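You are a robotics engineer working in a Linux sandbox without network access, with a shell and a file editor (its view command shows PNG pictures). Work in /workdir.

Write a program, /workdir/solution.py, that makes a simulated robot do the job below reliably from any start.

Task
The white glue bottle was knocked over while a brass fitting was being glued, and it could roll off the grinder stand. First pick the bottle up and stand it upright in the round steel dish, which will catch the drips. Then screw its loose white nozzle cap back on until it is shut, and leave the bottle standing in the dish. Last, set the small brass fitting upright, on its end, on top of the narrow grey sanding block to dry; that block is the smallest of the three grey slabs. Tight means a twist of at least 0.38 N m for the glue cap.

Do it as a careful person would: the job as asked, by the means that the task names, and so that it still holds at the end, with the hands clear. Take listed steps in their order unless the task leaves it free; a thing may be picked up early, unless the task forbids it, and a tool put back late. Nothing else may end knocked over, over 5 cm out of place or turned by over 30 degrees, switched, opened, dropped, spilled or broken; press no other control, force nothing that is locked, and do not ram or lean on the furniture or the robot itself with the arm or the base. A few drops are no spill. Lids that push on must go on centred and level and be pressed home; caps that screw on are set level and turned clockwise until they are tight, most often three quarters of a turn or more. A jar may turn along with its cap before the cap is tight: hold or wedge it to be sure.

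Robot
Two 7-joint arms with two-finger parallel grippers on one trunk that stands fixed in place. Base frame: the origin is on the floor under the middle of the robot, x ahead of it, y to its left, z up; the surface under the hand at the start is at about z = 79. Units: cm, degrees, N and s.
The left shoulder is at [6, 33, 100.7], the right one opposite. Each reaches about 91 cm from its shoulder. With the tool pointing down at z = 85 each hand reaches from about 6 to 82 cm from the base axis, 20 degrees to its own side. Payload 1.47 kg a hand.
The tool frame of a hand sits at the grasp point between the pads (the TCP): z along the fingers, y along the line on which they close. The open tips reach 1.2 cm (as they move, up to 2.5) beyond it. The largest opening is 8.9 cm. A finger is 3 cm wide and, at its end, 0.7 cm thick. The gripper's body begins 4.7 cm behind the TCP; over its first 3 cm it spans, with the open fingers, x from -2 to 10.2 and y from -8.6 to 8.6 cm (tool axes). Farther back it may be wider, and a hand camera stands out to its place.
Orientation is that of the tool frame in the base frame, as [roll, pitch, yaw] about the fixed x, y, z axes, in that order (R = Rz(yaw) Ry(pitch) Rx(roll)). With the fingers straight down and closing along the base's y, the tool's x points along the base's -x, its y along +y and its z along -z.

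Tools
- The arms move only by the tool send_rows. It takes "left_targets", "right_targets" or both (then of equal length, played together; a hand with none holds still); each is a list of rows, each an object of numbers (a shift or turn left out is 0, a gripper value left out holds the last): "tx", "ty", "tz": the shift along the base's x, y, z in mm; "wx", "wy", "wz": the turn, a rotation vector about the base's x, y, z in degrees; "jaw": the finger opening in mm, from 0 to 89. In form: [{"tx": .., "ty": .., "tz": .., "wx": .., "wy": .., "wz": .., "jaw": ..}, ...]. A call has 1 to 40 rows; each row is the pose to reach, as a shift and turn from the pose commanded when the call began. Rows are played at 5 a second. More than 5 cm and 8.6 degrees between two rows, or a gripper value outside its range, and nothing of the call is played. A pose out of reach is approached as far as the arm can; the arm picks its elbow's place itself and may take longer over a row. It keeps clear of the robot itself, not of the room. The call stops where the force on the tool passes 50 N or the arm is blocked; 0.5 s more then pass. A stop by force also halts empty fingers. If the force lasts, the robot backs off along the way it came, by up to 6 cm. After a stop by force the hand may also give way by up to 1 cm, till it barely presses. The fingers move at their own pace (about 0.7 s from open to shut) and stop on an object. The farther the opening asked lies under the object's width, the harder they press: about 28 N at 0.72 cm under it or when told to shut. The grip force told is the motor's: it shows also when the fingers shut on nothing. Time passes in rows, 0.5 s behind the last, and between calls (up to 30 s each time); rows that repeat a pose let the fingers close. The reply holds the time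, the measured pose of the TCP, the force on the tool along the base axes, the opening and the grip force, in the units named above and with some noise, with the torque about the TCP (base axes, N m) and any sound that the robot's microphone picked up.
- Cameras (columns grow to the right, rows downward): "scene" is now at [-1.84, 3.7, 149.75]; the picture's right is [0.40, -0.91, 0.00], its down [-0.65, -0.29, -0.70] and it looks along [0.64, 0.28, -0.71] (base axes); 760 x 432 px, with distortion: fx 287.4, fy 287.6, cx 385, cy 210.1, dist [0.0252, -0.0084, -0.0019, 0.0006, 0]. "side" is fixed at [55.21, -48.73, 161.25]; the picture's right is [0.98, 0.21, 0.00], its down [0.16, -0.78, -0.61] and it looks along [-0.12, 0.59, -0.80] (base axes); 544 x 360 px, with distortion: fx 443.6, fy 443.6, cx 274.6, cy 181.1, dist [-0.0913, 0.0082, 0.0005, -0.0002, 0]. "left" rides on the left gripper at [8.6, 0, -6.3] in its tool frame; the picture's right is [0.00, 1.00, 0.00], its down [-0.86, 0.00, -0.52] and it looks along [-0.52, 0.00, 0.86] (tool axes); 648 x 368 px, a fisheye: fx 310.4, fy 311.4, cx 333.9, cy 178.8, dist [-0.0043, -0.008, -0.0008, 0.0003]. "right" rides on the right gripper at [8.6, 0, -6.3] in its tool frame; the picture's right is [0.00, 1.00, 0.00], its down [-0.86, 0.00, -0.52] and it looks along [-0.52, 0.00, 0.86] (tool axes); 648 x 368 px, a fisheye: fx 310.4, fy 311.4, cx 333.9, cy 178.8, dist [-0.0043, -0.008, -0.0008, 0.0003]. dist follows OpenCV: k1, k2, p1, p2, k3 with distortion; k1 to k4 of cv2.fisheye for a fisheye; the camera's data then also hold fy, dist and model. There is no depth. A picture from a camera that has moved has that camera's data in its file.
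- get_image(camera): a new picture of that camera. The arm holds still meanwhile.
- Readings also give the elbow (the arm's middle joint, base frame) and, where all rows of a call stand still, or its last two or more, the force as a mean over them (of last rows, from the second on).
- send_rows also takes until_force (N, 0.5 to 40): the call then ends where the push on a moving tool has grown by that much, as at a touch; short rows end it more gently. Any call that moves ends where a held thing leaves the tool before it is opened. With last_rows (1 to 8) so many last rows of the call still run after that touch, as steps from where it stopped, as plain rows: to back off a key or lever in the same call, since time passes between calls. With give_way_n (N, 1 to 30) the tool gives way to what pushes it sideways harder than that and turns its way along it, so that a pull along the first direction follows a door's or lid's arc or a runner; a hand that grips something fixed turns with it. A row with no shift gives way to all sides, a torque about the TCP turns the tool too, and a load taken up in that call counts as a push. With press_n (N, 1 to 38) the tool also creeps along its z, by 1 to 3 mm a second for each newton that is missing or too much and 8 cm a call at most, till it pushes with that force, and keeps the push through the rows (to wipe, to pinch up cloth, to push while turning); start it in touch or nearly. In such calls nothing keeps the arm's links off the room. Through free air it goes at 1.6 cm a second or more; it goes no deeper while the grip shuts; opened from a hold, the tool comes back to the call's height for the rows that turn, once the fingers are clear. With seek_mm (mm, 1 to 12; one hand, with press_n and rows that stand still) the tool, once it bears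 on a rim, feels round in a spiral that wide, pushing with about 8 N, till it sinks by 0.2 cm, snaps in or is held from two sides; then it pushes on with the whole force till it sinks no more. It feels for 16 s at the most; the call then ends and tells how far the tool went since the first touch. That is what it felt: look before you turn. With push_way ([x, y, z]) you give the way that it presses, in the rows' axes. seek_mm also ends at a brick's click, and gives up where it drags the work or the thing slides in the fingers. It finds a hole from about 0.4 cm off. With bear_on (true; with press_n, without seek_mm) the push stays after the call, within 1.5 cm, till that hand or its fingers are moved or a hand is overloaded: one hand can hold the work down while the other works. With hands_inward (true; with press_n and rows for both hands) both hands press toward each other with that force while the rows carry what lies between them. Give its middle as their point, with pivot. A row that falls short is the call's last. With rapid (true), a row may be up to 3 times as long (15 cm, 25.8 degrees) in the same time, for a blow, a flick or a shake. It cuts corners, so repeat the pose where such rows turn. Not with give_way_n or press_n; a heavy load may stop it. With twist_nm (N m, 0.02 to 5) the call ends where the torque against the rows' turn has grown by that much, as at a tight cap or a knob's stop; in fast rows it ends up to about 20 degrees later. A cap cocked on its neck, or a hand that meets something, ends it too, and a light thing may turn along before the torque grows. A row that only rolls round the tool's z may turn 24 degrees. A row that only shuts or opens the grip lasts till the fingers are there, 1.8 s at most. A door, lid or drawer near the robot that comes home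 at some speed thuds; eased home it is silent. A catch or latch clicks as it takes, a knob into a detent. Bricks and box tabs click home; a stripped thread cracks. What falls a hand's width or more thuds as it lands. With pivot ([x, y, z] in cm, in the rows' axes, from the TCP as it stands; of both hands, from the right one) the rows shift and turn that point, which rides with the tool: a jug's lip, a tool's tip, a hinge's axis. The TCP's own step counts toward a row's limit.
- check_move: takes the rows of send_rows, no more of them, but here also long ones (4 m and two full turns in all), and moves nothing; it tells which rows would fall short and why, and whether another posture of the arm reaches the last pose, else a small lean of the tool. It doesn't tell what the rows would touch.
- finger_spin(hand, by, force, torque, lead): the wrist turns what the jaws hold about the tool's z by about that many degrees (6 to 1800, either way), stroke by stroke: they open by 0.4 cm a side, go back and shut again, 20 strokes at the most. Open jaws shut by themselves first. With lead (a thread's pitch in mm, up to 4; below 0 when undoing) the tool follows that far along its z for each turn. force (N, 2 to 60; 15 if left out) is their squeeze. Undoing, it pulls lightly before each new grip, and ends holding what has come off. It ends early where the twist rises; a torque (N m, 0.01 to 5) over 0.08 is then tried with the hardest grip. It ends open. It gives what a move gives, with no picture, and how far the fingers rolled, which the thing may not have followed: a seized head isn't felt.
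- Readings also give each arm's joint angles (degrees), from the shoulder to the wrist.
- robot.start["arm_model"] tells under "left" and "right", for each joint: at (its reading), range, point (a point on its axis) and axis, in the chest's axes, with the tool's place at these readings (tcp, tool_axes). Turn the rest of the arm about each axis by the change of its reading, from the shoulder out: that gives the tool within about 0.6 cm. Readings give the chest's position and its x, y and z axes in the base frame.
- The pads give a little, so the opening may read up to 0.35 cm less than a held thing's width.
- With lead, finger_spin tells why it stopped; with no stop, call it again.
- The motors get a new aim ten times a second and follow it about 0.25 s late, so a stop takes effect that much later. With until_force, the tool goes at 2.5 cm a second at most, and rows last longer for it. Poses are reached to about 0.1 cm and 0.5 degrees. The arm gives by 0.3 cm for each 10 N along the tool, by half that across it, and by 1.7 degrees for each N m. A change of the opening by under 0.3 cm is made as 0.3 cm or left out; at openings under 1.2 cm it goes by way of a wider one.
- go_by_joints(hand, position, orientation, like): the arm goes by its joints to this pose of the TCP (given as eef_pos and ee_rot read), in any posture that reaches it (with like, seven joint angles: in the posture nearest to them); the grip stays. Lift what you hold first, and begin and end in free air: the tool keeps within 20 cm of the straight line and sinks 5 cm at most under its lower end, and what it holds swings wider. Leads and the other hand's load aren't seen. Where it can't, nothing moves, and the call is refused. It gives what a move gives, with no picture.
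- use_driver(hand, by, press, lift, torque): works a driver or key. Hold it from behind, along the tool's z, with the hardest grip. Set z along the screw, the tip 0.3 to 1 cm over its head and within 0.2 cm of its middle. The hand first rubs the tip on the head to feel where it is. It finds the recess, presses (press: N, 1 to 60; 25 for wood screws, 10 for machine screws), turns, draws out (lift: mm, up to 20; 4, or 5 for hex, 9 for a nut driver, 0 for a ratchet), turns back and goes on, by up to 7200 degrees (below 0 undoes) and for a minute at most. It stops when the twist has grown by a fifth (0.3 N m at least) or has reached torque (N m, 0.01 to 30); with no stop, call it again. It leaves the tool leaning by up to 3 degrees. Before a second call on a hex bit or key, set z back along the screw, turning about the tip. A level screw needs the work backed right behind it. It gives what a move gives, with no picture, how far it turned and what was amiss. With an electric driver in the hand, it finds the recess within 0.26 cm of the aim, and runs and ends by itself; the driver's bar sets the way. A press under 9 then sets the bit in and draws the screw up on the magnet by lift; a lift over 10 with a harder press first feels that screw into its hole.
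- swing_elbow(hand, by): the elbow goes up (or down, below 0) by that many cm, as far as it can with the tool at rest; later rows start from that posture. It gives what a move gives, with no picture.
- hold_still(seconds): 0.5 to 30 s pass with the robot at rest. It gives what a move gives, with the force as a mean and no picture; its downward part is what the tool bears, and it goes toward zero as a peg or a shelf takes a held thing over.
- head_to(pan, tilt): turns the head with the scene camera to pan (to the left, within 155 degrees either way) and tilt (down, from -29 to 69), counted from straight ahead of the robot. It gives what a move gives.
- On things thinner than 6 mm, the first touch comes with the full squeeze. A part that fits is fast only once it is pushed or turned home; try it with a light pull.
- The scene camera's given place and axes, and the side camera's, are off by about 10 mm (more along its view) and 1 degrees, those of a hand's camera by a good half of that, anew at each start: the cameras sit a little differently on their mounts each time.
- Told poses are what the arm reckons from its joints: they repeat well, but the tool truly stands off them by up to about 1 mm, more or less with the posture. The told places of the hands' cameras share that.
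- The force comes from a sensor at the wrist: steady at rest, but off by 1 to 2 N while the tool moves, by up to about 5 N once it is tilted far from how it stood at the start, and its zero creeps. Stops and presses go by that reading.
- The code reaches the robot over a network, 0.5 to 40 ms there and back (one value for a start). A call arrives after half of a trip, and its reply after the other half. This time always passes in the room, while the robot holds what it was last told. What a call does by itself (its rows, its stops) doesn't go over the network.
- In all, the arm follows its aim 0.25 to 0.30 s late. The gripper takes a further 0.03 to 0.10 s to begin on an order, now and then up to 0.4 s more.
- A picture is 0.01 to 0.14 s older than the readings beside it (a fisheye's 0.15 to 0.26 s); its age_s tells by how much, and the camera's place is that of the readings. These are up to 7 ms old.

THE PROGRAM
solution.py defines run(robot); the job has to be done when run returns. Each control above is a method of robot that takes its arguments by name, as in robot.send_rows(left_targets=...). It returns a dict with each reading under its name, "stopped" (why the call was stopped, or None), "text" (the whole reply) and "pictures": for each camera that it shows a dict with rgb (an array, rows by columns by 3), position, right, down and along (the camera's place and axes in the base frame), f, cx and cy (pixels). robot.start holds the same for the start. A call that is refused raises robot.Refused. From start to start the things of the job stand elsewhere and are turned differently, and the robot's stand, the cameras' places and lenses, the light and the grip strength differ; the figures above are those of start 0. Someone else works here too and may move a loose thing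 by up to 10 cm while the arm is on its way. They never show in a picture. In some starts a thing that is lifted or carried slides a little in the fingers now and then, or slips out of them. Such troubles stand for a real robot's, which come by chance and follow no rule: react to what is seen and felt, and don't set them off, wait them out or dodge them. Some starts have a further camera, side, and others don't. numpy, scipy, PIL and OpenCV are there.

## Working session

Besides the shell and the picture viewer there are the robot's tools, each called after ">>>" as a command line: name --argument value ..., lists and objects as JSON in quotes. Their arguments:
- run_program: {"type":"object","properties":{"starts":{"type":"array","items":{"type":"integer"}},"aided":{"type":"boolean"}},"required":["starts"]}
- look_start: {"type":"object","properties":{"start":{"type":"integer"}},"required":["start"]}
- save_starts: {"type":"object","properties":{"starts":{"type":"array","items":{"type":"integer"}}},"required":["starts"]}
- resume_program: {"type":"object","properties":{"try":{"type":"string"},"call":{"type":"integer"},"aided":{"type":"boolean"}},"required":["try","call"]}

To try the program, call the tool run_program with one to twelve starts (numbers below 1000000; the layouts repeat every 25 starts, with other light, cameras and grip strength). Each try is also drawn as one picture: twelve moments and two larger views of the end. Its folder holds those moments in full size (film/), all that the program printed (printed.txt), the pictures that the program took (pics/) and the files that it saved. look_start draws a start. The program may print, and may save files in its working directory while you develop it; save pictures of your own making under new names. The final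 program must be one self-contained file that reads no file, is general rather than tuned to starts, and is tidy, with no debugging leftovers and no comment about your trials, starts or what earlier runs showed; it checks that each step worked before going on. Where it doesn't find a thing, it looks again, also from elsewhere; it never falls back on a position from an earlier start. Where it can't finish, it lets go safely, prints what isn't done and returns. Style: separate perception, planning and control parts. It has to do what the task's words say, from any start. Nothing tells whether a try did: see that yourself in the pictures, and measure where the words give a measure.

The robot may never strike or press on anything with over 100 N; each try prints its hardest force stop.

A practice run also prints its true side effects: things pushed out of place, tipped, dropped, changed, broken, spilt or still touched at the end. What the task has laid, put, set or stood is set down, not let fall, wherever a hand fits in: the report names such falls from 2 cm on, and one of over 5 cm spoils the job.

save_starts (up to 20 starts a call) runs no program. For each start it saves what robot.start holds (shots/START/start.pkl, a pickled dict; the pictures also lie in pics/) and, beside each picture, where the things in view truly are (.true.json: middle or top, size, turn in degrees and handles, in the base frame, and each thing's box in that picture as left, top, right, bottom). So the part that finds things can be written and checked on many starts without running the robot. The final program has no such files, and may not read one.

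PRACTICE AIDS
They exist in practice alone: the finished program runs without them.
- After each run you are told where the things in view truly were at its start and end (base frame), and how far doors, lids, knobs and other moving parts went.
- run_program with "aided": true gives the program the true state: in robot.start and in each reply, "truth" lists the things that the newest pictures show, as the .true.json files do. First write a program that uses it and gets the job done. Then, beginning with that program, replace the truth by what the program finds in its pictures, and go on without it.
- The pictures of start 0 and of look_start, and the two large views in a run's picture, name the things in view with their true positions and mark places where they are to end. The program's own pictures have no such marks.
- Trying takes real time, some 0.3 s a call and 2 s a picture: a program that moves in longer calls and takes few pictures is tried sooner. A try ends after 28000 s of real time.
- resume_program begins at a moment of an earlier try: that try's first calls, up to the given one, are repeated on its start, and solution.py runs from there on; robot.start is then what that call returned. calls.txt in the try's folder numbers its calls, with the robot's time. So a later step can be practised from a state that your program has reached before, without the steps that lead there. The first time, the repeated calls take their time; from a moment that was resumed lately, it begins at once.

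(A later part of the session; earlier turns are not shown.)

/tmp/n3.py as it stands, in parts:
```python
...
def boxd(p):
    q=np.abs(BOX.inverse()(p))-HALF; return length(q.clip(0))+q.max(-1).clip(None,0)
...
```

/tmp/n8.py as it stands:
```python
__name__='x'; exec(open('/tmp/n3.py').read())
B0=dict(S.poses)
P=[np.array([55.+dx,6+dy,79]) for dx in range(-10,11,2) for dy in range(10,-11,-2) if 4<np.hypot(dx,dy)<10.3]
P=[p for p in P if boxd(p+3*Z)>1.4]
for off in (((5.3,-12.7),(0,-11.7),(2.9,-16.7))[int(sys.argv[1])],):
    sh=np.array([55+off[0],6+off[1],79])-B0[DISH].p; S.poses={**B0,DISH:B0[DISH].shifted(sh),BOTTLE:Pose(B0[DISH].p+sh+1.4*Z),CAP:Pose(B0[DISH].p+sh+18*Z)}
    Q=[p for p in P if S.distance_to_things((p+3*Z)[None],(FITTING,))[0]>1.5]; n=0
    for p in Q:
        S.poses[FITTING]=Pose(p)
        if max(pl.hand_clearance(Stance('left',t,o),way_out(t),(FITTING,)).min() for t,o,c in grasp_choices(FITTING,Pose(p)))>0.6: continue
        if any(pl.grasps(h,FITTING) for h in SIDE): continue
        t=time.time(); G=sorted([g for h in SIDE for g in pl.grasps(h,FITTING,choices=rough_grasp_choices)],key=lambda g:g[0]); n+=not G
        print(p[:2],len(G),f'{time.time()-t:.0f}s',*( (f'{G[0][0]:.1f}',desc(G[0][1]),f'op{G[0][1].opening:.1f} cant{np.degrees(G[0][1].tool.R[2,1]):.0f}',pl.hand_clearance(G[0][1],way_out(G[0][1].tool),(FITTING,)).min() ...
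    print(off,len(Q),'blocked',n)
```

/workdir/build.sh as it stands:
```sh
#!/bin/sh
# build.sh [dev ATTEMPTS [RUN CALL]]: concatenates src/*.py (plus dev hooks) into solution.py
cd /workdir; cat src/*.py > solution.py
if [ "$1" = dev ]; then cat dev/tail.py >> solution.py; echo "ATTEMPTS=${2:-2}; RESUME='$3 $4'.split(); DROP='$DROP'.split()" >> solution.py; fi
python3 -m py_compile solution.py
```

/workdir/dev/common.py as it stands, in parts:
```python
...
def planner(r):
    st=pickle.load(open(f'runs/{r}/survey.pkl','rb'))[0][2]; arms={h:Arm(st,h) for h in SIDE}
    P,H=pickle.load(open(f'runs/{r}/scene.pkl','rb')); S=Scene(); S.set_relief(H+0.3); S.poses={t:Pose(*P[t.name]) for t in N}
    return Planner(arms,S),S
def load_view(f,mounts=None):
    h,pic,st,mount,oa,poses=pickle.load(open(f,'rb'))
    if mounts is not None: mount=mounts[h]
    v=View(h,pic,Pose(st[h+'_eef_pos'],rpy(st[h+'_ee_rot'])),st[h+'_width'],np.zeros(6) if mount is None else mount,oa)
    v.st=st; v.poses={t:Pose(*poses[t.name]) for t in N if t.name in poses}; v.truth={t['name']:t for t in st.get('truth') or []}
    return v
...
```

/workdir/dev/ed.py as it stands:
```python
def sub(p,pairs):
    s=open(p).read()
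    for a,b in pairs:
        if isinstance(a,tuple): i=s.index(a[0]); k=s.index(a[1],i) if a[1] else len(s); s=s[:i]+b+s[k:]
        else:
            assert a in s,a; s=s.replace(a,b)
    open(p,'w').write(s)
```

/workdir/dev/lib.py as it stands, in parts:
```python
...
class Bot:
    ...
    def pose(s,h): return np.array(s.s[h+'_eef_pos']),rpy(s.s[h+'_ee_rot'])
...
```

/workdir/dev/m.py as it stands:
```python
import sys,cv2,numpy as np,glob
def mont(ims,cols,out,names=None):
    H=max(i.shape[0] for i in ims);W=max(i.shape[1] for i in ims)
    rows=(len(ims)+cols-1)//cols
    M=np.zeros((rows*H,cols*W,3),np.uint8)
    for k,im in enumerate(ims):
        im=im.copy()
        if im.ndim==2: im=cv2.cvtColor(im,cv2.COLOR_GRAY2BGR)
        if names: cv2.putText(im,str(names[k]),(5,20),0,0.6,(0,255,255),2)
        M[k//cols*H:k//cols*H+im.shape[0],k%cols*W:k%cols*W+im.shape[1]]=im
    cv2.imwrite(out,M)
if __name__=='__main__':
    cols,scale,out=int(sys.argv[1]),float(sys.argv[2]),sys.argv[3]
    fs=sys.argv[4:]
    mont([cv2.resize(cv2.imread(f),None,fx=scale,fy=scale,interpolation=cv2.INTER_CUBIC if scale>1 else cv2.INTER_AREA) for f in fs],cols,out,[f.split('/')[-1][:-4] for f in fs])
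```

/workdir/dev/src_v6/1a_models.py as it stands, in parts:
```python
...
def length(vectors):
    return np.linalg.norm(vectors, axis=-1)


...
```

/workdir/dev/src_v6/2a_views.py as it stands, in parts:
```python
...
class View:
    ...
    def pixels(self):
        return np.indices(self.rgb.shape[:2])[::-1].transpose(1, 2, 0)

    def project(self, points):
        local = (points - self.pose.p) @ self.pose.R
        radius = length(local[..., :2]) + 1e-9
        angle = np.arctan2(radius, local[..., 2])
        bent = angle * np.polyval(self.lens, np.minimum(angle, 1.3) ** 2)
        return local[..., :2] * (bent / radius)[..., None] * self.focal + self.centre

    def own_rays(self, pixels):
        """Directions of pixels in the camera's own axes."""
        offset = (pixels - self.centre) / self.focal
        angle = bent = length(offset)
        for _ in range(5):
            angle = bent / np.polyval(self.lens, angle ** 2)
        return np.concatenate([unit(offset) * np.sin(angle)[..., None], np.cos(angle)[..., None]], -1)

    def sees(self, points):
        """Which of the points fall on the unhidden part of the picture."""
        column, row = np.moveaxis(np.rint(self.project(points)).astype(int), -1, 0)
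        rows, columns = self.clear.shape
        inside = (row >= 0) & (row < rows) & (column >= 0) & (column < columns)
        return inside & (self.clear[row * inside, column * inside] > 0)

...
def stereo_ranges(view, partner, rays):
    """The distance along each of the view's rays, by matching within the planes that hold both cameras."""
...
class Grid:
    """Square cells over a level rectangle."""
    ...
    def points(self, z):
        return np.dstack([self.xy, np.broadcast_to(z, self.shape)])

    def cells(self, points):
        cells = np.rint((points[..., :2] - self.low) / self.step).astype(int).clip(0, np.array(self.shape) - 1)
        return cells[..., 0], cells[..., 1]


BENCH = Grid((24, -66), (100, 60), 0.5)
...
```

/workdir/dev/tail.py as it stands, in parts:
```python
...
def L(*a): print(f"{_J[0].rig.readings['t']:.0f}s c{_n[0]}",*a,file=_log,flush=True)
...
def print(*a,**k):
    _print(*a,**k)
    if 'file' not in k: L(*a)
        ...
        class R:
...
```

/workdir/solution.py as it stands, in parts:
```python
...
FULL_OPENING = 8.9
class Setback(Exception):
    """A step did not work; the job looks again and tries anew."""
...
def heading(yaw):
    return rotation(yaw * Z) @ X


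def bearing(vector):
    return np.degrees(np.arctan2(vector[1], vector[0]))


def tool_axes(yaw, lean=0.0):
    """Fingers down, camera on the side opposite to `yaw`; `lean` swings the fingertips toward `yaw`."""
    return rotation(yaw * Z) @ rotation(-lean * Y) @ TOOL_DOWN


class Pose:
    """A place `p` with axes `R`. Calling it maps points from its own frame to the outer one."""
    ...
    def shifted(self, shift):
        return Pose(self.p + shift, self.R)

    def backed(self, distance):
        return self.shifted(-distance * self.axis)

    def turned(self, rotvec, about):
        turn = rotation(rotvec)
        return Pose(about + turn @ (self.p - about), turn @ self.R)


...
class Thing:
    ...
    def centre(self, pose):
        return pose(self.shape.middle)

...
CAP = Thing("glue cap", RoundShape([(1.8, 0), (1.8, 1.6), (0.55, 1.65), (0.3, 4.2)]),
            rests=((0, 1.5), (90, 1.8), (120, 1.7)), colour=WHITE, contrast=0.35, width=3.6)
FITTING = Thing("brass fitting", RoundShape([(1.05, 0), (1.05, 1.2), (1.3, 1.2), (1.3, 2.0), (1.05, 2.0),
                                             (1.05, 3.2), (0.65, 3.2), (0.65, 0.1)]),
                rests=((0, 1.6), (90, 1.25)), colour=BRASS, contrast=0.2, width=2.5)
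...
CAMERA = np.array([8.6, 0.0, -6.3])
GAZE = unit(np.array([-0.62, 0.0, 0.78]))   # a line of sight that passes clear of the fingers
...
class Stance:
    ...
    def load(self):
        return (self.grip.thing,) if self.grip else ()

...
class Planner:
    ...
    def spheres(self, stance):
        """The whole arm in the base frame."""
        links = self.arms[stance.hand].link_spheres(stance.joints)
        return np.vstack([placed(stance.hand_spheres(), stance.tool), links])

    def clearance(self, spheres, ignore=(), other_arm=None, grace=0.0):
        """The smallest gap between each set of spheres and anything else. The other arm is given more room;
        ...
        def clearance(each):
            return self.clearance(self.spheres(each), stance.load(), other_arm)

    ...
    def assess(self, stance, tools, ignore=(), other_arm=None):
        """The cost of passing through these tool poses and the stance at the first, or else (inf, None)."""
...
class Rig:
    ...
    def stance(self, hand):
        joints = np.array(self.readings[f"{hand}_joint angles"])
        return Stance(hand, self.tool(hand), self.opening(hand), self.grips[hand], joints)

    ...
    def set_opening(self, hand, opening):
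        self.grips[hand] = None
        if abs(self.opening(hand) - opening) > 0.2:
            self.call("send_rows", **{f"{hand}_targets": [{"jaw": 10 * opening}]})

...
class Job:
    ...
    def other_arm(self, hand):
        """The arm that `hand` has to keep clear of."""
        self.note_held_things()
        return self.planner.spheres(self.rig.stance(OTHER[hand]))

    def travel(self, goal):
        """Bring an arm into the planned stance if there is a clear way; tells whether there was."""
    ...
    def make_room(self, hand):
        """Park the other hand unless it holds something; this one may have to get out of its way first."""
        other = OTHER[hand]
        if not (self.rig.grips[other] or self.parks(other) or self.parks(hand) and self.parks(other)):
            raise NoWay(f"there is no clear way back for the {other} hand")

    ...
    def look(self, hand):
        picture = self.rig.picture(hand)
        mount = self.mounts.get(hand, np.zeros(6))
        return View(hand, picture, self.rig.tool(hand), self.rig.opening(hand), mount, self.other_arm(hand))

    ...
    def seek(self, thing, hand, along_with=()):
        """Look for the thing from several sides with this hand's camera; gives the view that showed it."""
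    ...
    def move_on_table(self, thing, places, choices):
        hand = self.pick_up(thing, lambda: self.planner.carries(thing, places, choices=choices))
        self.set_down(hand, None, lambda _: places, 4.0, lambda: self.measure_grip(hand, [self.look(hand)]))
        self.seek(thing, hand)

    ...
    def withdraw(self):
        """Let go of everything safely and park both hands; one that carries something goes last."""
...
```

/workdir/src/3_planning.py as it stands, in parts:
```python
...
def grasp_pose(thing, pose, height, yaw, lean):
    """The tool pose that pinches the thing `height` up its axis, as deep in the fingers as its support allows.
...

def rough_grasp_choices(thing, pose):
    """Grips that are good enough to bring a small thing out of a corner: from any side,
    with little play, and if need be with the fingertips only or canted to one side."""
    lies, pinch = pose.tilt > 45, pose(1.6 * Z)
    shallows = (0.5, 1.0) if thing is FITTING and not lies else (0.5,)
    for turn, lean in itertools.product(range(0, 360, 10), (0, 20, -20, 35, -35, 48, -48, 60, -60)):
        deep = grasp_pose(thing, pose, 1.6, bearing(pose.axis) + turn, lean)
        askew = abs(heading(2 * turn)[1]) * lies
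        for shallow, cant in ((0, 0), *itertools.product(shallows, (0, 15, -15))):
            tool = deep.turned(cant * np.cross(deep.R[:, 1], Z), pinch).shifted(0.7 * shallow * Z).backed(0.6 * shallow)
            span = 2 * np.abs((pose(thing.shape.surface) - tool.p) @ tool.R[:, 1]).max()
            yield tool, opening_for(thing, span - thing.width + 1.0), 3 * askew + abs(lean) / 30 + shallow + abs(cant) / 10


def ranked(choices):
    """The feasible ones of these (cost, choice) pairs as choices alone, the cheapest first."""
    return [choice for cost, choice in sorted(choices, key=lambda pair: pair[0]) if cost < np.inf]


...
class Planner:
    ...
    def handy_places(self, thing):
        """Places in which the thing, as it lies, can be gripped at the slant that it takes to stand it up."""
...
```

```bash
cd /workdir && sed -e 's/^B0=dict(S.poses)/B0=dict(S.poses); use(True)/' /tmp/n8.py > /tmp/n9.py && (python3 /tmp/n9.py 0 > /tmp/o0 & python3 /tmp/n9.py 2 > /tmp/o1; wait); cat /tmp/o0 /tmp/o1; python3 /tmp/n8.py 2 | tail -12; cat dev/tail.py
```

```text
[55. 16.] 70 6s 5.6 r p[54.1 15.8 81.7] yaw-170 lean-60 q[  43   40   12  101 -110   43  132] op3.6 cant0 1.14
[59. 10.] 12 5s 10.0 l p[57.8  9.3 82.7] yaw-150 lean-60 q[ 27  29  15 118 -91  61 140] op3.6 cant0 0.28
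[61.  6.] 30 5s 8.3 l p[60.4  5.6 83.2] yaw30 lean35 q[ 31  29   4 106 -55  42 -74] op3.6 cant0 0.36
[61.  4.] 142 7s 6.1 l p[60.3  4.1 82.6] yaw35 lean38 q[ 32  27  -1 113 -69  25 -54] op4.0 cant-15 1.26
[61.  2.] 20 5s 9.4 r p[60.4  2.4 81.9] yaw150 lean-48 q[ 39  41   8  93 -69  56 121] op3.6 cant0 0.16
[63.  4.] 0 5s
[63.  2.] 0 4s
[63.  0.] 0 3s
[65.  4.] 0 3s
(5.3, -12.7) 55 blocked 4
[55. 16.] 70 6s 5.6 r p[54.1 15.8 81.7] yaw-170 lean-60 q[  43   40   12  101 -110   43  132] op3.6 cant0 1.14
[59. 10.] 12 5s 10.0 l p[57.8  9.3 82.7] yaw-150 lean-60 q[ 27  29  15 118 -91  61 140] op3.6 cant0 0.28
[61.  6.] 62 6s 6.9 l p[60.3  5.4 81.7] yaw-140 lean-60 q[ 37  40  10 100 -78  68 135] op3.6 cant0 0.67
[61. -2.] 255 8s 6.4 r p[60.5 -1.5 81.9] yaw130 lean-48 q[ 39  46   8  84 -58  71 126] op3.6 cant0 0.65
[63.  4.] 4 5s 11.0 l p[61.8  3.3 82.7] yaw-150 lean-60 q[ 36  38   9 102 -85  61 133] op3.6 cant0 0.16
[63.  2.] 85 6s 5.2 r p[62.1  2.2 81.7] yaw170 lean-60 q[  36   38    7  104 -101   47  134] op3.6 cant0 1.27
[65.  4.] 0 5s
(2.9, -16.7) 61 blocked 1
[55. 16.] 0 3s
[55. 14.] 34 3s 8.4 l p[53.8 13.3 82.7] yaw-150 lean-60 q[ 20  22  22 130 -94  61 145] op3.6 cant0 0.55
[57. 12.] 2 2s 12.8 l p[55.6 11.6 82.6] yaw-141 lean-61 q[  19   23   21  129 -104   57  162] op4.2 cant15 0.14
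[59. 10.] 0 2s
[59.  8.] 36 3s 8.7 l p[57.8  7.3 82.7] yaw-150 lean-60 q[ 30  31  15 115 -89  62 139] op3.6 cant0 0.48
[61.  6.] 0 2s
[61. -2.] 194 6s 6.4 r p[60.5 -1.5 81.9] yaw140 lean-48 q[ 38  41   8  93 -65  62 124] op3.6 cant0 0.63
[63.  4.] 0 4s
[63.  2.] 6 4s 9.7 l p[62.4  2.1 83.2] yaw43 lean25 q[ 31  31   0 104 -32  28 -80] op4.2 cant-15 0.3
[65.  4.] 0 3s
(2.9, -16.7) 61 blocked 5


# ---- dev hooks ----
import pickle as _pk, time as _tm, traceback as _tb
np.set_printoptions(precision=2, suppress=True, linewidth=200)
_N={BOTTLE:'wood glue bottle',CAP:'glue cap',FITTING:'brass fitting',DISH:'steel parts dish',BLOCK:'grey sanding block'}
_J=[None]; _log=open('log.txt','w'); _n=[0]
def L(*a): print(f"{_J[0].rig.readings['t']:.0f}s c{_n[0]}",*a,file=_log,flush=True)
def _truth(th):
    for t in _J[0].rig.readings.get('truth') or []:
        if t['name']==_N[th]: return t
def _err(th,pose):
    t=_truth(th)
    if not t: return f"at {th.centre(pose)} tilt {pose.tilt:.0f}"
    return f"err {th.centre(pose)-t['centre']} tilt {pose.tilt:.1f}/{t['tilt']} true {t['centre']}"
def _wrap(cls,name,after):
    f=getattr(cls,name)
    def g(*a,**k):
        t=_tm.time(); r=f(*a,**k); after(r,_tm.time()-t,*a,**k); return r
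    setattr(cls,name,g)
def _call(r,dt,rig,control,**k):
    _n[0]+=1
    if r: L('stop',r[:13],r[r.find(':')+2:][:28],[ (h,rig.readings[h+'_eef_pos'],rig.readings[h+'_ft_force']) for h in SIDE if h+'_targets' in k])
_wrap(Rig,'call',_call)
_merits=[]
_bo=best_of
def best_of(s,least=0.5):
    s=list(s); _merits[:]=sorted([round(float(x.merit),2) for x in s])[::-1][:3]; return _bo(s,least)
def _c(t):
    sw=swing(-Z,t.axis); return f"{t.p.round(1)} yaw{bearing((rotation(-sw)@t.R@TOOL_DOWN)[:,0]):.0f} lean{length(sw)*-np.sign(t.R[2,0]):.0f}"
def _look(v,dt,job,hand):
    r=job.rig.readings; v.truth=r.get('truth'); st={k:x for k,x in r.items() if k not in('pictures','text')}
    _pk.dump((hand,r['pictures'][hand],st,job.mounts.get(hand),v.other_arm,{t.name:(p.p,p.R) for t,p in job.scene.poses.items()}),open(f'v{_n[0]:03d}.pkl','wb'))
_wrap(Job,'look',_look)
def _sv(r,dt,s,v):
    L(f'survey {dt:.0f}s',*[f"{t.name[-4:]} {t.centre(p).round(1)} {p.tilt:.0f}" for t,p in s.poses.items()])
    T={x['name']:x for w in v for x in getattr(w,'truth',None) or []}
    for t in _N:
        x=T.get(_N[t]); p=s.poses.get(t)
        if x and (not p or length(t.centre(p)-x['centre'])>0.6): L('MISSED',t.name,x['centre'],x['tilt'])
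    _pk.dump(({k.name:(p.p,p.R) for k,p in s.poses.items()},s.relief),open('scene.pkl','wb'))
    _pk.dump((_J[0].mounts,{k.name:(p.p,p.R) for k,p in s.poses.items()},s.relief),open(f'scene{_n[0]:03d}.pkl','wb'))
_wrap(Scene,'survey',_sv)
_wrap(Scene,'find_again',lambda r,dt,s,th,v:L('find',th.name,v.hand,r,_merits,_err(th,s.poses[th])))
def _mg(r,dt,j,h,v):
    g=j.rig.grips[h]; L('grip',g.thing.name,_merits,g.pose.p,g.pose.axis,j.rig.opening(h),j.rig.readings[h+'_finger_force'],_err(g.thing,j.rig.tool(h)@g.pose))
_wrap(Job,'measure_grip',_mg)
def _tr(r,dt,j,g):
    q=j.rig.stance(g.hand).joints
    if not r or np.abs(q-g.joints).max()>6 or j.scene.poses and np.abs(g.joints-REST_JOINTS).max()>1 and j.rig.opening(g.hand)>1:
        L(f'travel {g.hand} {_c(g.tool)} {dt:.0f}s',r,q.round().astype(int),'off',round(np.abs(q-g.joints).max()))
_wrap(Job,'travel',_tr)
_rc=Rig.call
def _call2(rig,control,**k):
    try: return _rc(rig,control,**k)
    except Setback as e: L(e); raise
Rig.call=_call2
_wrap(Scene,'is_still_there',lambda r,dt,s,th,v:L('still',th.name,r,_merits,_err(th,s.poses[th])))
def _state(j):
    _pk.dump(dict(mounts=j.mounts,poses={k.name:(p.p,p.R) for k,p in j.scene.poses.items()},relief=j.scene.relief,table=j.scene.table,tight=j.cap_is_tight,
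                  readings={k:x for k,x in j.rig.readings.items() if k!='pictures'}),open(f'state{_n[0]:03d}.pkl','wb'))
def _step(name):
    f=getattr(Job,name)
    def g(j):
        _state(j); L('STEP',name)
        for th in dict(stand_bottle=(BOTTLE,DISH),close_bottle=(CAP,),stand_fitting=(FITTING,BLOCK))[name]: _fool(j,th)
        return f(j)
    setattr(Job,name,g)
for _x in ('stand_bottle','close_bottle','stand_fitting'): _step(_x)
def _aim(r,dt,j,h,first):
    t=_truth(BOTTLE); L('aim',_merits,(r@j.rig.grips[h].pose).p,t and t['centre'])
_wrap(Job,'aim_cap',_aim)
_wrap(Job,'thread_holds',lambda r,dt,j,h,f:L('holds',r,f,j.rig.readings.get(h+'_mean force')))
_wrap(Job,'grip_cap_anew',lambda r,dt,j,h,f:L('regrip',j.rig.tool(h).p,j.rig.readings[h+'_ft_force'],j.rig.opening(h)))
_tw=[]
_wrap(Rig,'twist',lambda r,dt,rig,h:_tw.append(r))
_wrap(Job,'screw_home',lambda r,dt,*a:L('twists',np.array(_tw[-14:])))
_print=print
def print(*a,**k):
    _print(*a,**k)
    if 'file' not in k: L(*a)
import os as _os
def _want(kind,th):
    """DROP holds words like 3:drop:cap or 4:fool:dish (start number first)"""
    w=f"{_os.getcwd().split('start')[-1]}:{kind}:{th.name.split()[-1]}"
    if w in DROP: DROP.remove(w); return True
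def _fool(j,th):
    if not _want('fool',th): return
    S=j.scene; d=np.random.default_rng(int(_os.getcwd().split('start')[-1])); P=S.poses[th]
    for k in range(500):
        Q=P.turned(d.uniform(-25,25)*Z,th.centre(P)).shifted(d.uniform(7-k/80,10)*heading(d.uniform(0,360)))
        if S.distance(Q(th.shape.surface)+[0,0,0.1],(th,)).min()>1.5*(th is not BLOCK)-9*(th is BLOCK) and th.centre(Q)[0]>39: break
    S.poses[th]=Q; L('FOOLED',th.name,th.centre(P),th.centre(Q))
_pu=Job.pick_up
def _pick(j,th,plan):
    h=_pu(j,th,plan)
    if _want('drop',th):
        pass; t=j.rig.tool(h); d=np.random.default_rng(int(1000*abs(t.p[0])))
        up=t.shifted(-3*X if th is FITTING else (X+7*Y-Z)*(th is CAP)); j.rig.slide_to(h,up); st=j.rig.stance(h)
        for k in range(200):
            goal=up.turned((d.uniform(62,80)-k/6)*heading(d.uniform(0,360))*(th is not BOTTLE),up.p); tools=straight(up,goal); oa=j.other_arm(h)
            end,cl=j.planner.trace(st,tools,oa)
            if end and min(cl.min(),j.planner.hand_clearance(st,tools,(),oa).min())>2: break
        j.rig.follow(h,tools)
        for jaw in (th.width+1.5,th.width-1.15): j.rig.call('send_rows',**{h+'_targets':[{'jaw':10*jaw}]})
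        L('DROPPED',th.name); j.rig.check_grips()
    return h
Job.pick_up=_pick
for _x in ('move_on_table',): _wrap(Job,_x,lambda r,dt,j,th,*a,_x=_x:L('AFTER',_x,th.name,_err(th,j.scene.poses[th])))
def run(robot):
    t=_tm.time(); Job.ATTEMPTS=ATTEMPTS
    if RESUME:
        st=_pk.load(open(f'/workdir/runs/{RESUME[0]}/state{int(RESUME[1]):03d}.pkl','rb')); _n[0]=int(RESUME[1])
        class R:
            start={**st['readings'],**robot.start}
            start.update({k:st['readings'][k] for k in('arm_model',)})
            def __getattr__(s,k): return getattr(robot,k)
        j=_J[0]=Job(R()); j.mounts=st['mounts']; j.cap_is_tight=st['tight']; j.scene.table=st.get('table',j.scene.table)
        j.scene.set_relief(st['relief']+0.3); j.scene.poses={t:Pose(*st['poses'][t.name]) for t in _N if t.name in st['poses']}
        def once(shift): del j.survey
        j.survey=once; j.clear_the_bench=lambda:None
    else: _J[0]=Job(robot)
    try: _J[0].run()
    except Exception: L(_tb.format_exc()); raise
    L('end, real',round(_tm.time()-t))
```

>>> save_starts --starts '[633327]'

```text
shots/633327: start.pkl, pics/000_scene.true.json, pics/000_right.true.json, pics/000_left.true.json, pics/000_side.true.json
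```

```bash
cd /workdir && sed -n '238,252p;312,330p' runs/031_start633327/calls.txt | cut -c1-150
```

```text
238 347.3 s hold_still
239 347.3 s get_image
240 350.2 s go_by_joints
241 351.2 s hold_still
242 351.3 s get_image
243 353.1 s go_by_joints
244 354.9 s go_by_joints
245 355.9 s hold_still
246 355.9 s get_image
247 358.0 s go_by_joints
248 359.8 s go_by_joints
249 361.6 s go_by_joints
250 362.8 s send_rows
251 363.8 s go_by_joints
252 364.8 s go_by_joints
312 447.2 s get_image
313 449.0 s go_by_joints
314 450.8 s go_by_joints
315 451.8 s hold_still
316 451.8 s get_image
317 454.2 s go_by_joints
318 456.5 s go_by_joints
319 457.7 s go_by_joints
320 458.7 s go_by_joints
321 459.7 s hold_still
322 459.7 s get_image
323 460.8 s go_by_joints
324 461.8 s hold_still
325 461.8 s get_image
326 462.8 s go_by_joints
327 463.8 s hold_still
328 463.8 s get_image
329 465.0 s go_by_joints
330 466.0 s hold_still
```

```bash
cd /workdir && cat > /tmp/mk.py <<'EOF'
exec(open('/workdir/dev/common.py').read())
M,H,T,P=pickle.load(open('dev/cache_031_start633327_37.pkl','rb')); st=pickle.load(open('shots/633327/start.pkl','rb'))
pickle.dump(dict(mounts=M,poses=P,relief=H,table=T,tight=True,readings={k:x for k,x in st.items() if k!='pictures'}),open('runs/031_start633327/state246.pkl','wb'))
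print(M,{k:v[0] for k,v in P.items()})
EOF
python3 /tmp/mk.py; ./build.sh dev 1 031_start633327 246; cat >> solution.py <<'EOF'
def _peek(j):
    aim=FITTING.centre(j.scene.poses[FITTING])
    for hand,lean,dist,up in (('left',25,27,4),('right',15,27,3)):
        j.make_room(hand); j.rig.set_opening(hand,FULL_OPENING)
        for yaw in range(-60,61,12):
            axes=tool_axes(yaw,lean); tool=Pose(aim+up*Z-axes@(CAMERA+dist*GAZE),axes); oa=j.other_arm(hand)
            cost,there=j.planner.assess(j.rig.stance(hand),[tool],(),oa)
            c=there and j.planner.clearance(j.planner.spheres(there),(),oa)
            L('peek',hand,yaw,cost,c)
            if there and c>1.5 and j.travel(there): j.look(hand)
    raise Setback('enough')
Job.stand_fitting=_peek
EOF
```

```text
{'left': array([-0.37, -0.78,  0.25, -0.28,  0.09,  0.23]), 'right': array([ 0.42, -0.7 ,  0.01,  0.38, -0.15, -0.47])} {'sanding block': array([77.7 ,  1.58, 81.68]), 'glue bottle': array([59.43, -6.59, 80.42]), 'steel dish': array([60.19, -6.7 , 78.96]), 'glue cap': array([59.52, -6.56, 97.02]), 'brass fitting': array([64.15,  3.82, 79.  ])}
```

>>> resume_program --try "031_start633327" --call 246

```text
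start 633327: the program ran to its end; ended at 395 s after 33 calls; force stops 0; side effects: none; picture: runs/033_start633327/film.png
truly, at the start (base frame, cm): wood glue bottle middle [44.3, 10.1, 82.6], turned -90.0 degrees; steel parts dish middle [60.3, -6.7, 81.1], turned 90.0 degrees; brass fitting middle [55.0, 6.0, 80.6], turned -90.0 degrees; grey sanding block middle [78.2, 1.6, 84.0], turned -145.0 degrees; tool rest middle [58.6, -18.5, 88.0], slid to 0.0 (shut 0.0, open 2.2); eye shield middle [67.0, -18.4, 106.1], turned to 0.0 degrees (shut 100.0, open 0.0); tool rest clamp knob middle [57.7, -22.1, 87.1], turned to 180.0 degrees (shut 0.0, open 180.0); glue cap middle [45.0, -10.0, 81.1], turned -90.0 degrees; grinding wheel middle [69.2, -18.7, 89.7], turned to 0.0 degrees (shut 0.0, open 360.0); grinder switch middle [60.7, -29.5, 82.1], turned to -14.0 degrees (shut -14.0, open 14.0); fittings box middle [65.2, 16.6, 89.0], turned -57.0 degrees; belt roller middle [42.9, -40.3, 87.9], turned to 0.0 degrees (shut 0.0, open 360.0); concrete paver middle [62.4, 33.7, 81.5], turned -57.0 degrees; clear fittings pack middle [71.1, 16.1, 86.8], turned -57.0 degrees; grey lapping stone middle [68.5, 37.7, 85.5], turned -31.0 degrees; wide pine packer middle [78.2, 1.8, 80.5], turned -145.0 degrees
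truly, at the end (base frame, cm): wood glue bottle middle [59.5, -6.6, 88.7], turned 165.0 degrees; steel parts dish middle [60.3, -6.7, 81.1], turned 90.0 degrees; brass fitting middle [64.2, 3.8, 80.6], turned -93.0 degrees; grey sanding block middle [78.2, 1.6, 84.0], turned -145.0 degrees; belt roller middle [42.9, -40.3, 87.9], turned to 0.0 degrees (shut 0.0, open 360.0); quench pot middle [47.0, -60.0, 83.5], turned -90.0 degrees
truly, parts that move: tool rest slides from 0 (shut) to 22 (open) mm: 0 at the start, 0 to 0 on the way, 0 at the end; eye shield turns from 100 (shut) to 0 (open) degrees: 0 at the start, 0 to 0 on the way, 0 at the end; tool rest clamp knob turns from 0 (shut) to 180 (open) degrees: 180 at the start, 180 to 180 on the way, 180 at the end; grinding wheel turns from 0 (shut) to 360 (open) degrees: 0 at the start, 0 to 0 on the way, 0 at the end; grinder switch turns from -14 (shut) to 14 (open) degrees: -14 at the start, -14 to -14 on the way, -14 at the end; belt roller turns from 0 (shut) to 360 (open) degrees: 0 at the start, 0 to 0 on the way, 0 at the end
setback: enough
not done: stand the brass fitting on the block
```

```bash
cd /workdir && cat src/*.py > /dev/null; cp dev/src_v6/../src_v6/*.py /tmp/ 2>/dev/null; cat dev/src_v6/*.py > solution.py; md5sum solution.py; grep peek runs/033_start633327/log.txt | cut -c1-80; ls runs/033_start633327/pics/*.png | grep -v /000 | wc -l; python3 dev/m.py 3 0.66 /tmp/a.png $(ls runs/033_start633327/pics/*.png | grep -v '/000' | head -12)
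```

```text
bc80b5b12586bdf264f0f9fdc6ce9174  solution.py
359s c247 peek left -60 inf None
359s c247 peek left -48 inf None
359s c247 peek left -36 inf None
359s c247 peek left -24 inf None
359s c247 peek left -12 0.9406000218402004 4.618770503997803
365s c251 peek left 0 0.8700394025714452 5.834261920085334
367s c254 peek left 12 0.9091181002640608 3.4546193722873864
369s c257 peek left 24 2.834695898525686 1.0831914182923295
369s c257 peek left 36 inf None
369s c257 peek left 48 inf None
369s c257 peek left 60 7.303517779142055 0.3060586528731095
376s c261 peek right -60 inf None
376s c261 peek right -48 inf None
376s c261 peek right -36 inf None
376s c261 peek right -24 2.1288712084366326 1.4449146270751954
376s c261 peek right -12 0.7928162038740326 3.853045845031738
383s c267 peek right 0 0.7063494860082993 4.937295202021215
385s c270 peek right 12 0.9794889001876923 2.62584837522926
389s c274 peek right 24 6.800633682651394 0.3130452967107905
389s c274 peek right 36 inf None
389s c274 peek right 48 inf None
389s c274 peek right 60 4.406765402899958 0.6078372043629646
7
```

View /tmp/a.png

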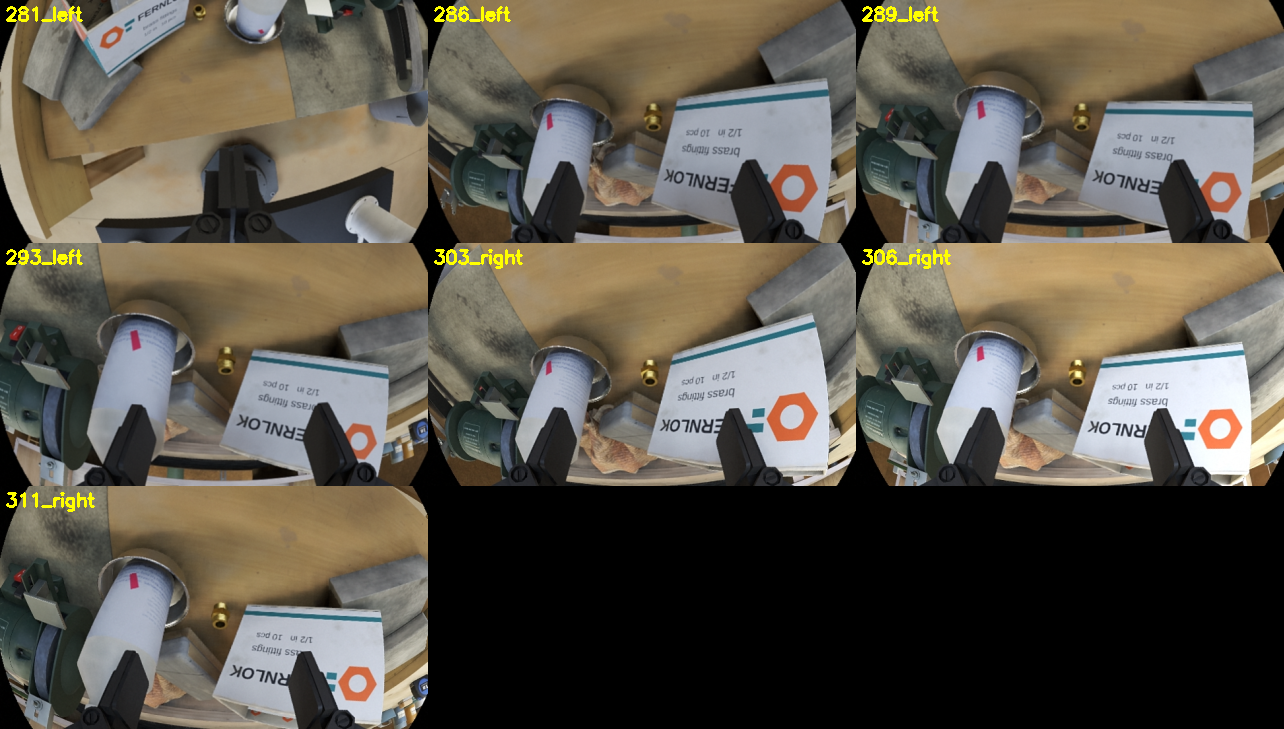

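```bash
cd /workdir && cat > /tmp/n10.py <<'EOF'
__name__='x'; exec(open('/tmp/n3.py').read())
V=[load_view(f) for f in sorted(glob.glob('runs/033_start633327/v???.pkl'))]
def scans_of(views):
    def remoteness(a, b):
        apart = length(a.pose.p - b.pose.p)
        return apart + 15 * length(a.pose.axis - b.pose.axis) + 100 * (apart < 3)
    for view in views:
        rays = view.own_rays(view.pixels()) @ view.pose.R.T
        for partner in sorted(views, key=lambda other: remoteness(view, other))[:2]:
            if remoteness(view, partner) < 20: yield view, stereo_ranges(view, partner, rays).astype(np.float32)
G=Grid((48,-8),(76,24),0.5); zs=np.arange(79,98,0.5); P=np.array([G.points(z) for z in zs]); Q=P.reshape(-1,3)
H=S.relief[BENCH.cells(P[0])]; solid=(P[...,2]<=H); d=boxd(P)
ims=[];names=[]
for nm,W in(('L',V[:3]),('R',V[3:]),('all',V)):
    B=[]
    for v,r in scans_of(W):
        b=np.full(len(Q),np.nan); s=v.sees(Q); c,w=np.rint(v.project(Q[s])).astype(int).T; b[s]=r[w,c]-length(Q[s]-v.pose.p); B.append(b.reshape(P.shape[:-1]))
    B=np.array(B); past=(B>1.5).sum(0); at=(np.abs(B)<0.6).sum(0); free=(past>=2)&(past>at)
    print(nm,len(B),'carved',(solid&free).sum(),'inside box',(solid&free&(d<0)).sum(),'deepest',d[solid&free].min(),'left outside box >1',(solid&~free&(d>1)&(d<6)&(P[...,0]<66)&(P[...,1]<18)&(P[...,2]>81)).sum())
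    for k in(2,4,8,14,20,26):
        im=np.zeros(P.shape[1:3]+(3,),np.uint8); im[solid[k]]=(150,150,150); im[solid[k]&free[k]]=(0,200,0); im[np.abs(d[k])<0.25]=(0,0,255)
        ims.append(cv2.resize(im[::-1,::-1],None,fx=3.2,fy=3.2,interpolation=0)); names.append(f'{nm} z{P[k,0,0,2]}')
mont(ims,6,'/tmp/a.png',names)
EOF
python3 /tmp/n10.py
```

```text
L 6 carved 1253 inside box 125 deepest -1.3206395325570526 left outside box >1 151
R 6 carved 963 inside box 5 deepest -0.6080257037592887 left outside box >1 195
all 12 carved 1262 inside box 70 deepest -1.3206395325570526 left outside box >1 154
```

View /tmp/a.png

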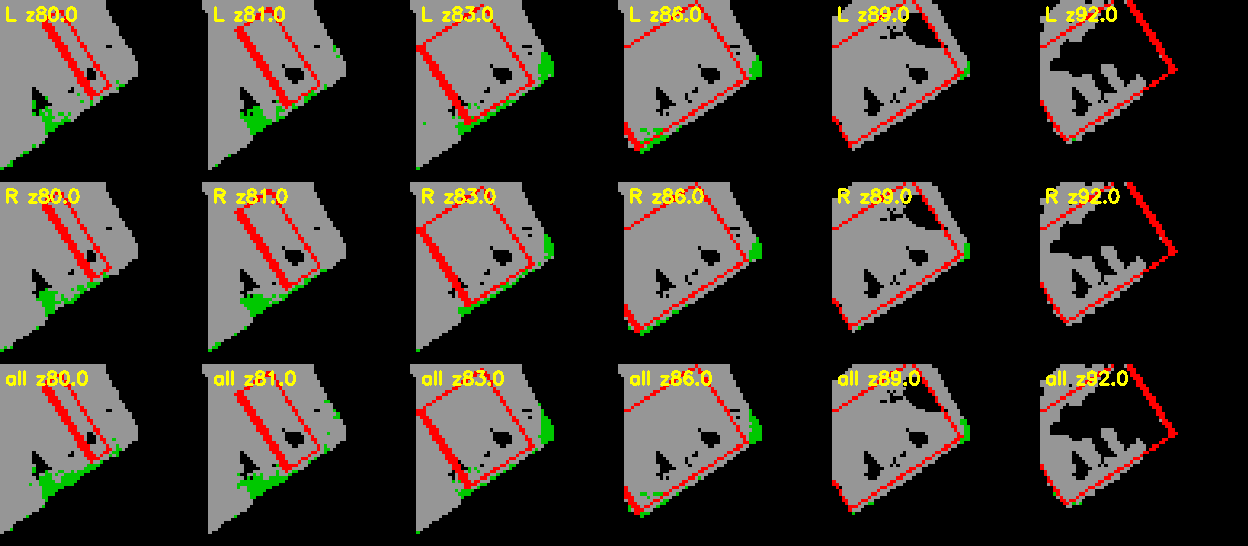

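```bash
cd /workdir && cat > /tmp/e.py <<'EOF'
exec(open('dev/ed.py').read())
sub('src/3_planning.py',[
(('def rough_grasp_choices(thing, pose):','def ranked(choices):'),'''def rough_grasp_choices(thing, pose):
    """Grips that are good enough to bring a small thing out of a corner: from any side,
    with little play, and if need be shallow or canted to one side."""
    lies, pinch, surface = pose.tilt > 45, pose(1.6 * Z), pose(thing.shape.surface)
    backings = (0.3, 0.6) if thing is FITTING and not lies else (0.3,)
    for turn, lean in itertools.product(range(0, 360, 10), (0, 20, -20, 35, -35, 48, -48, 60, -60)):
        deep = grasp_pose(thing, pose, 1.6, bearing(pose.axis) + turn, lean)
        cost = 3 * abs(heading(2 * turn)[1]) * lies + abs(lean) / 30
        for backing, cant in ((0, 0), *itertools.product(backings, (0, 15, -15))):
            tool = deep.turned(cant * np.cross(deep.R[:, 1], Z), pinch).backed(backing).shifted(1.15 * backing * Z)
            span = 2 * np.abs((surface - tool.p) @ tool.R[:, 1]).max()
            yield tool, span + 1.0, cost + 2 * backing + abs(cant) / 10


''')])
EOF
python3 /tmp/e.py; awk 'length>120' src/*.py; ./build.sh dev 1; cat >> solution.py <<'EOF'
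_start=int(_os.getcwd().split('start')[-1])
def _only(lean,backing,cant):
    def ch(thing,pose):
        kinds=[(0,0),*itertools.product((0.3,0.6) if thing is FITTING and pose.tilt<45 else (0.3,),(0,15,-15))]
        keys=[(l,*k) for t in range(36) for l in (0,20,-20,35,-35,48,-48,60,-60) for k in kinds]
        return [c for c,k in zip(rough_grasp_choices(thing,pose),keys) if k==(lean,backing,cant)]
    return ch
def _test(j):
    V={1:[(FITTING,25*0+20,0.6,15),(FITTING,-60,0.6,0),(FITTING,0,0.6,-15),(FITTING,-60,0.6,15),(CAP,20,0.3,15)],
       2:[(FITTING,0,0.6,0),(FITTING,-48,0.3,-15),(FITTING,35,0.6,-15),(CAP,-48,0.3,0),(FITTING,-60,0,0)]}[_start%2+1]
    for th,*v in V:
        L('TEST',th.name,v)
        try: j.move_on_table(th,j.planner.handy_places(th),_only(*v))
        except Setback as e:
            L('FAILED',e); j.withdraw()
            with suppress(Setback): j.seek(th,'left')
    raise Setback('enough')
Job.stand_bottle=_test
EOF
```

```text
(no output)
```

>>> run_program --starts '[2,9]' --aided true

```text
start 2: the program ran to its end; ended at 362 s after 238 calls; force stops 0; side effects: brass nipple tipped; picture: runs/034_start2/film.png
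truly, at the start (base frame, cm): wood glue bottle middle [44.3, 10.1, 82.6], turned -90.0 degrees; steel parts dish middle [60.3, -6.7, 81.1], turned 90.0 degrees; brass fitting middle [55.0, 6.0, 80.6], turned -90.0 degrees; grey sanding block middle [78.2, 1.6, 84.0], turned -145.0 degrees; concrete paver middle [62.4, 33.7, 81.5], turned -57.0 degrees; fittings box middle [65.2, 16.6, 89.0], turned -57.0 degrees; grey lapping stone middle [68.5, 37.7, 85.5], turned -31.0 degrees; glue cap middle [45.0, -10.0, 81.1], turned -90.0 degrees; eye shield middle [67.0, -18.4, 106.1], turned to 0.0 degrees (shut 100.0, open 0.0); tool rest middle [58.6, -18.5, 88.0], slid to 0.0 (shut 0.0, open 2.2); clear fittings pack middle [71.1, 16.1, 86.8], turned -57.0 degrees; tool rest clamp knob middle [57.7, -22.1, 87.1], turned to 180.0 degrees (shut 0.0, open 180.0); rusty steel wedge middle [56.5, 64.0, 90.7], turned -12.0 degrees; belt roller middle [42.9, -40.3, 87.9], turned to 0.0 degrees (shut 0.0, open 360.0); grinding wheel middle [69.2, -18.7, 89.7], turned to 0.0 degrees (shut 0.0, open 360.0); grinder switch middle [60.7, -29.5, 82.1], turned to -14.0 degrees (shut -14.0, open 14.0)
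truly, at the end (base frame, cm): wood glue bottle middle [44.3, 10.1, 82.6], turned -90.0 degrees; steel parts dish middle [60.3, -6.7, 81.1], turned 90.0 degrees; brass fitting middle [46.0, -25.2, 80.2], turned 5.0 degrees; grey sanding block middle [78.2, 1.6, 84.0], turned -145.0 degrees; belt roller middle [42.9, -40.3, 87.9], turned to 0.0 degrees (shut 0.0, open 360.0); quench pot middle [47.0, -60.0, 83.5], turned -90.0 degrees
truly, parts that move: eye shield turns from 100 (shut) to 0 (open) degrees: 0 at the start, 0 to 0 on the way, 0 at the end; tool rest slides from 0 (shut) to 22 (open) mm: 0 at the start, 0 to 0 on the way, 0 at the end; tool rest clamp knob turns from 0 (shut) to 180 (open) degrees: 180 at the start, 180 to 180 on the way, 180 at the end; belt roller turns from 0 (shut) to 360 (open) degrees: 0 at the start, 0 to 0 on the way, 0 at the end; grinding wheel turns from 0 (shut) to 360 (open) degrees: 0 at the start, 0 to 0 on the way, 0 at the end; grinder switch turns from -14 (shut) to 14 (open) degrees: -14 at the start, -14 to -14 on the way, -14 at the end
setback: enough
not done: stand the glue bottle in the dish; screw the cap on; stand the brass fitting on the block

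start 9: the program ran to its end; ended at 329 s after 223 calls; force stops 0; side effects: none; picture: runs/034_start9/film.png
truly, at the start (base frame, cm): wood glue bottle middle [34.3, 15.1, 82.6], turned -90.0 degrees; steel parts dish middle [46.4, -4.3, 81.1], turned 87.0 degrees; brass fitting middle [45.0, 11.0, 80.6], turned -90.0 degrees; grey sanding block middle [68.1, 6.7, 84.0], turned -145.0 degrees; eye shield middle [57.0, -13.4, 106.1], turned to 0.0 degrees (shut 100.0, open 0.0); grinding wheel middle [59.2, -13.7, 89.7], turned to 0.0 degrees (shut 0.0, open 360.0); tool rest middle [48.6, -13.5, 88.0], slid to 0.0 (shut 0.0, open 2.2); tool rest clamp knob middle [47.7, -17.1, 87.1], turned to 180.0 degrees (shut 0.0, open 180.0); fittings box middle [55.2, 21.6, 89.0], turned -57.0 degrees; concrete paver middle [52.4, 38.7, 81.5], turned -57.0 degrees; grinder switch middle [50.7, -24.5, 82.1], turned to -14.0 degrees (shut -14.0, open 14.0); grey lapping stone middle [58.5, 42.7, 85.5], turned -31.0 degrees; clear fittings pack middle [61.1, 21.1, 86.8], turned -57.0 degrees; orange rag middle [72.4, -5.2, 83.1], its own corners [[63.6, -0.3, 79.5], [62.3, -9.6, 79.2], [83.5, -13.3, 80.3], [82.2, 7.6, 81.0]], 49% lying open; glue cap middle [35.0, -5.0, 81.1], turned -90.0 degrees; wide pine packer middle [68.2, 6.8, 80.5], turned -145.0 degrees
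truly, at the end (base frame, cm): wood glue bottle middle [34.3, 15.1, 82.6], turned -90.0 degrees; steel parts dish middle [43.1, 4.0, 81.1], turned 79.0 degrees; brass fitting middle [33.9, -16.1, 80.6], turned 41.0 degrees; grey sanding block middle [68.1, 6.7, 84.0], turned -145.0 degrees; belt roller middle [32.9, -35.3, 87.9], turned to 0.0 degrees (shut 0.0, open 360.0); quench pot middle [37.0, -55.0, 83.5], turned -90.0 degrees; tool rest clamp knob middle [47.7, -17.1, 87.1], turned to 180.0 degrees (shut 0.0, open 180.0); eye shield middle [57.0, -13.4, 106.1], turned to 0.0 degrees (shut 100.0, open 0.0); tool rest middle [48.6, -13.5, 88.0], slid to 0.0 (shut 0.0, open 2.2); concrete paver middle [52.4, 38.7, 81.5], turned -57.0 degrees; grinder switch middle [50.7, -24.5, 82.1], turned to -14.0 degrees (shut -14.0, open 14.0); fittings box middle [55.2, 21.6, 89.0], turned -57.0 degrees; grey lapping stone middle [58.5, 42.7, 85.5], turned -31.0 degrees
truly, parts that move: eye shield turns from 100 (shut) to 0 (open) degrees: 0 at the start, 0 to 0 on the way, 0 at the end; grinding wheel turns from 0 (shut) to 360 (open) degrees: 0 at the start, 0 to 0 on the way, 0 at the end; tool rest slides from 0 (shut) to 22 (open) mm: 0 at the start, 0 to 0 on the way, 0 at the end; tool rest clamp knob turns from 0 (shut) to 180 (open) degrees: 180 at the start, 180 to 180 on the way, 180 at the end; grinder switch turns from -14 (shut) to 14 (open) degrees: -14 at the start, -14 to -14 on the way, -14 at the end; belt roller turns from 0 (shut) to 360 (open) degrees: 0 at the start, 0 to 0 on the way, 0 at the end
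setback: enough
not done: stand the glue bottle in the dish; screw the cap on; stand the brass fitting on the block
```

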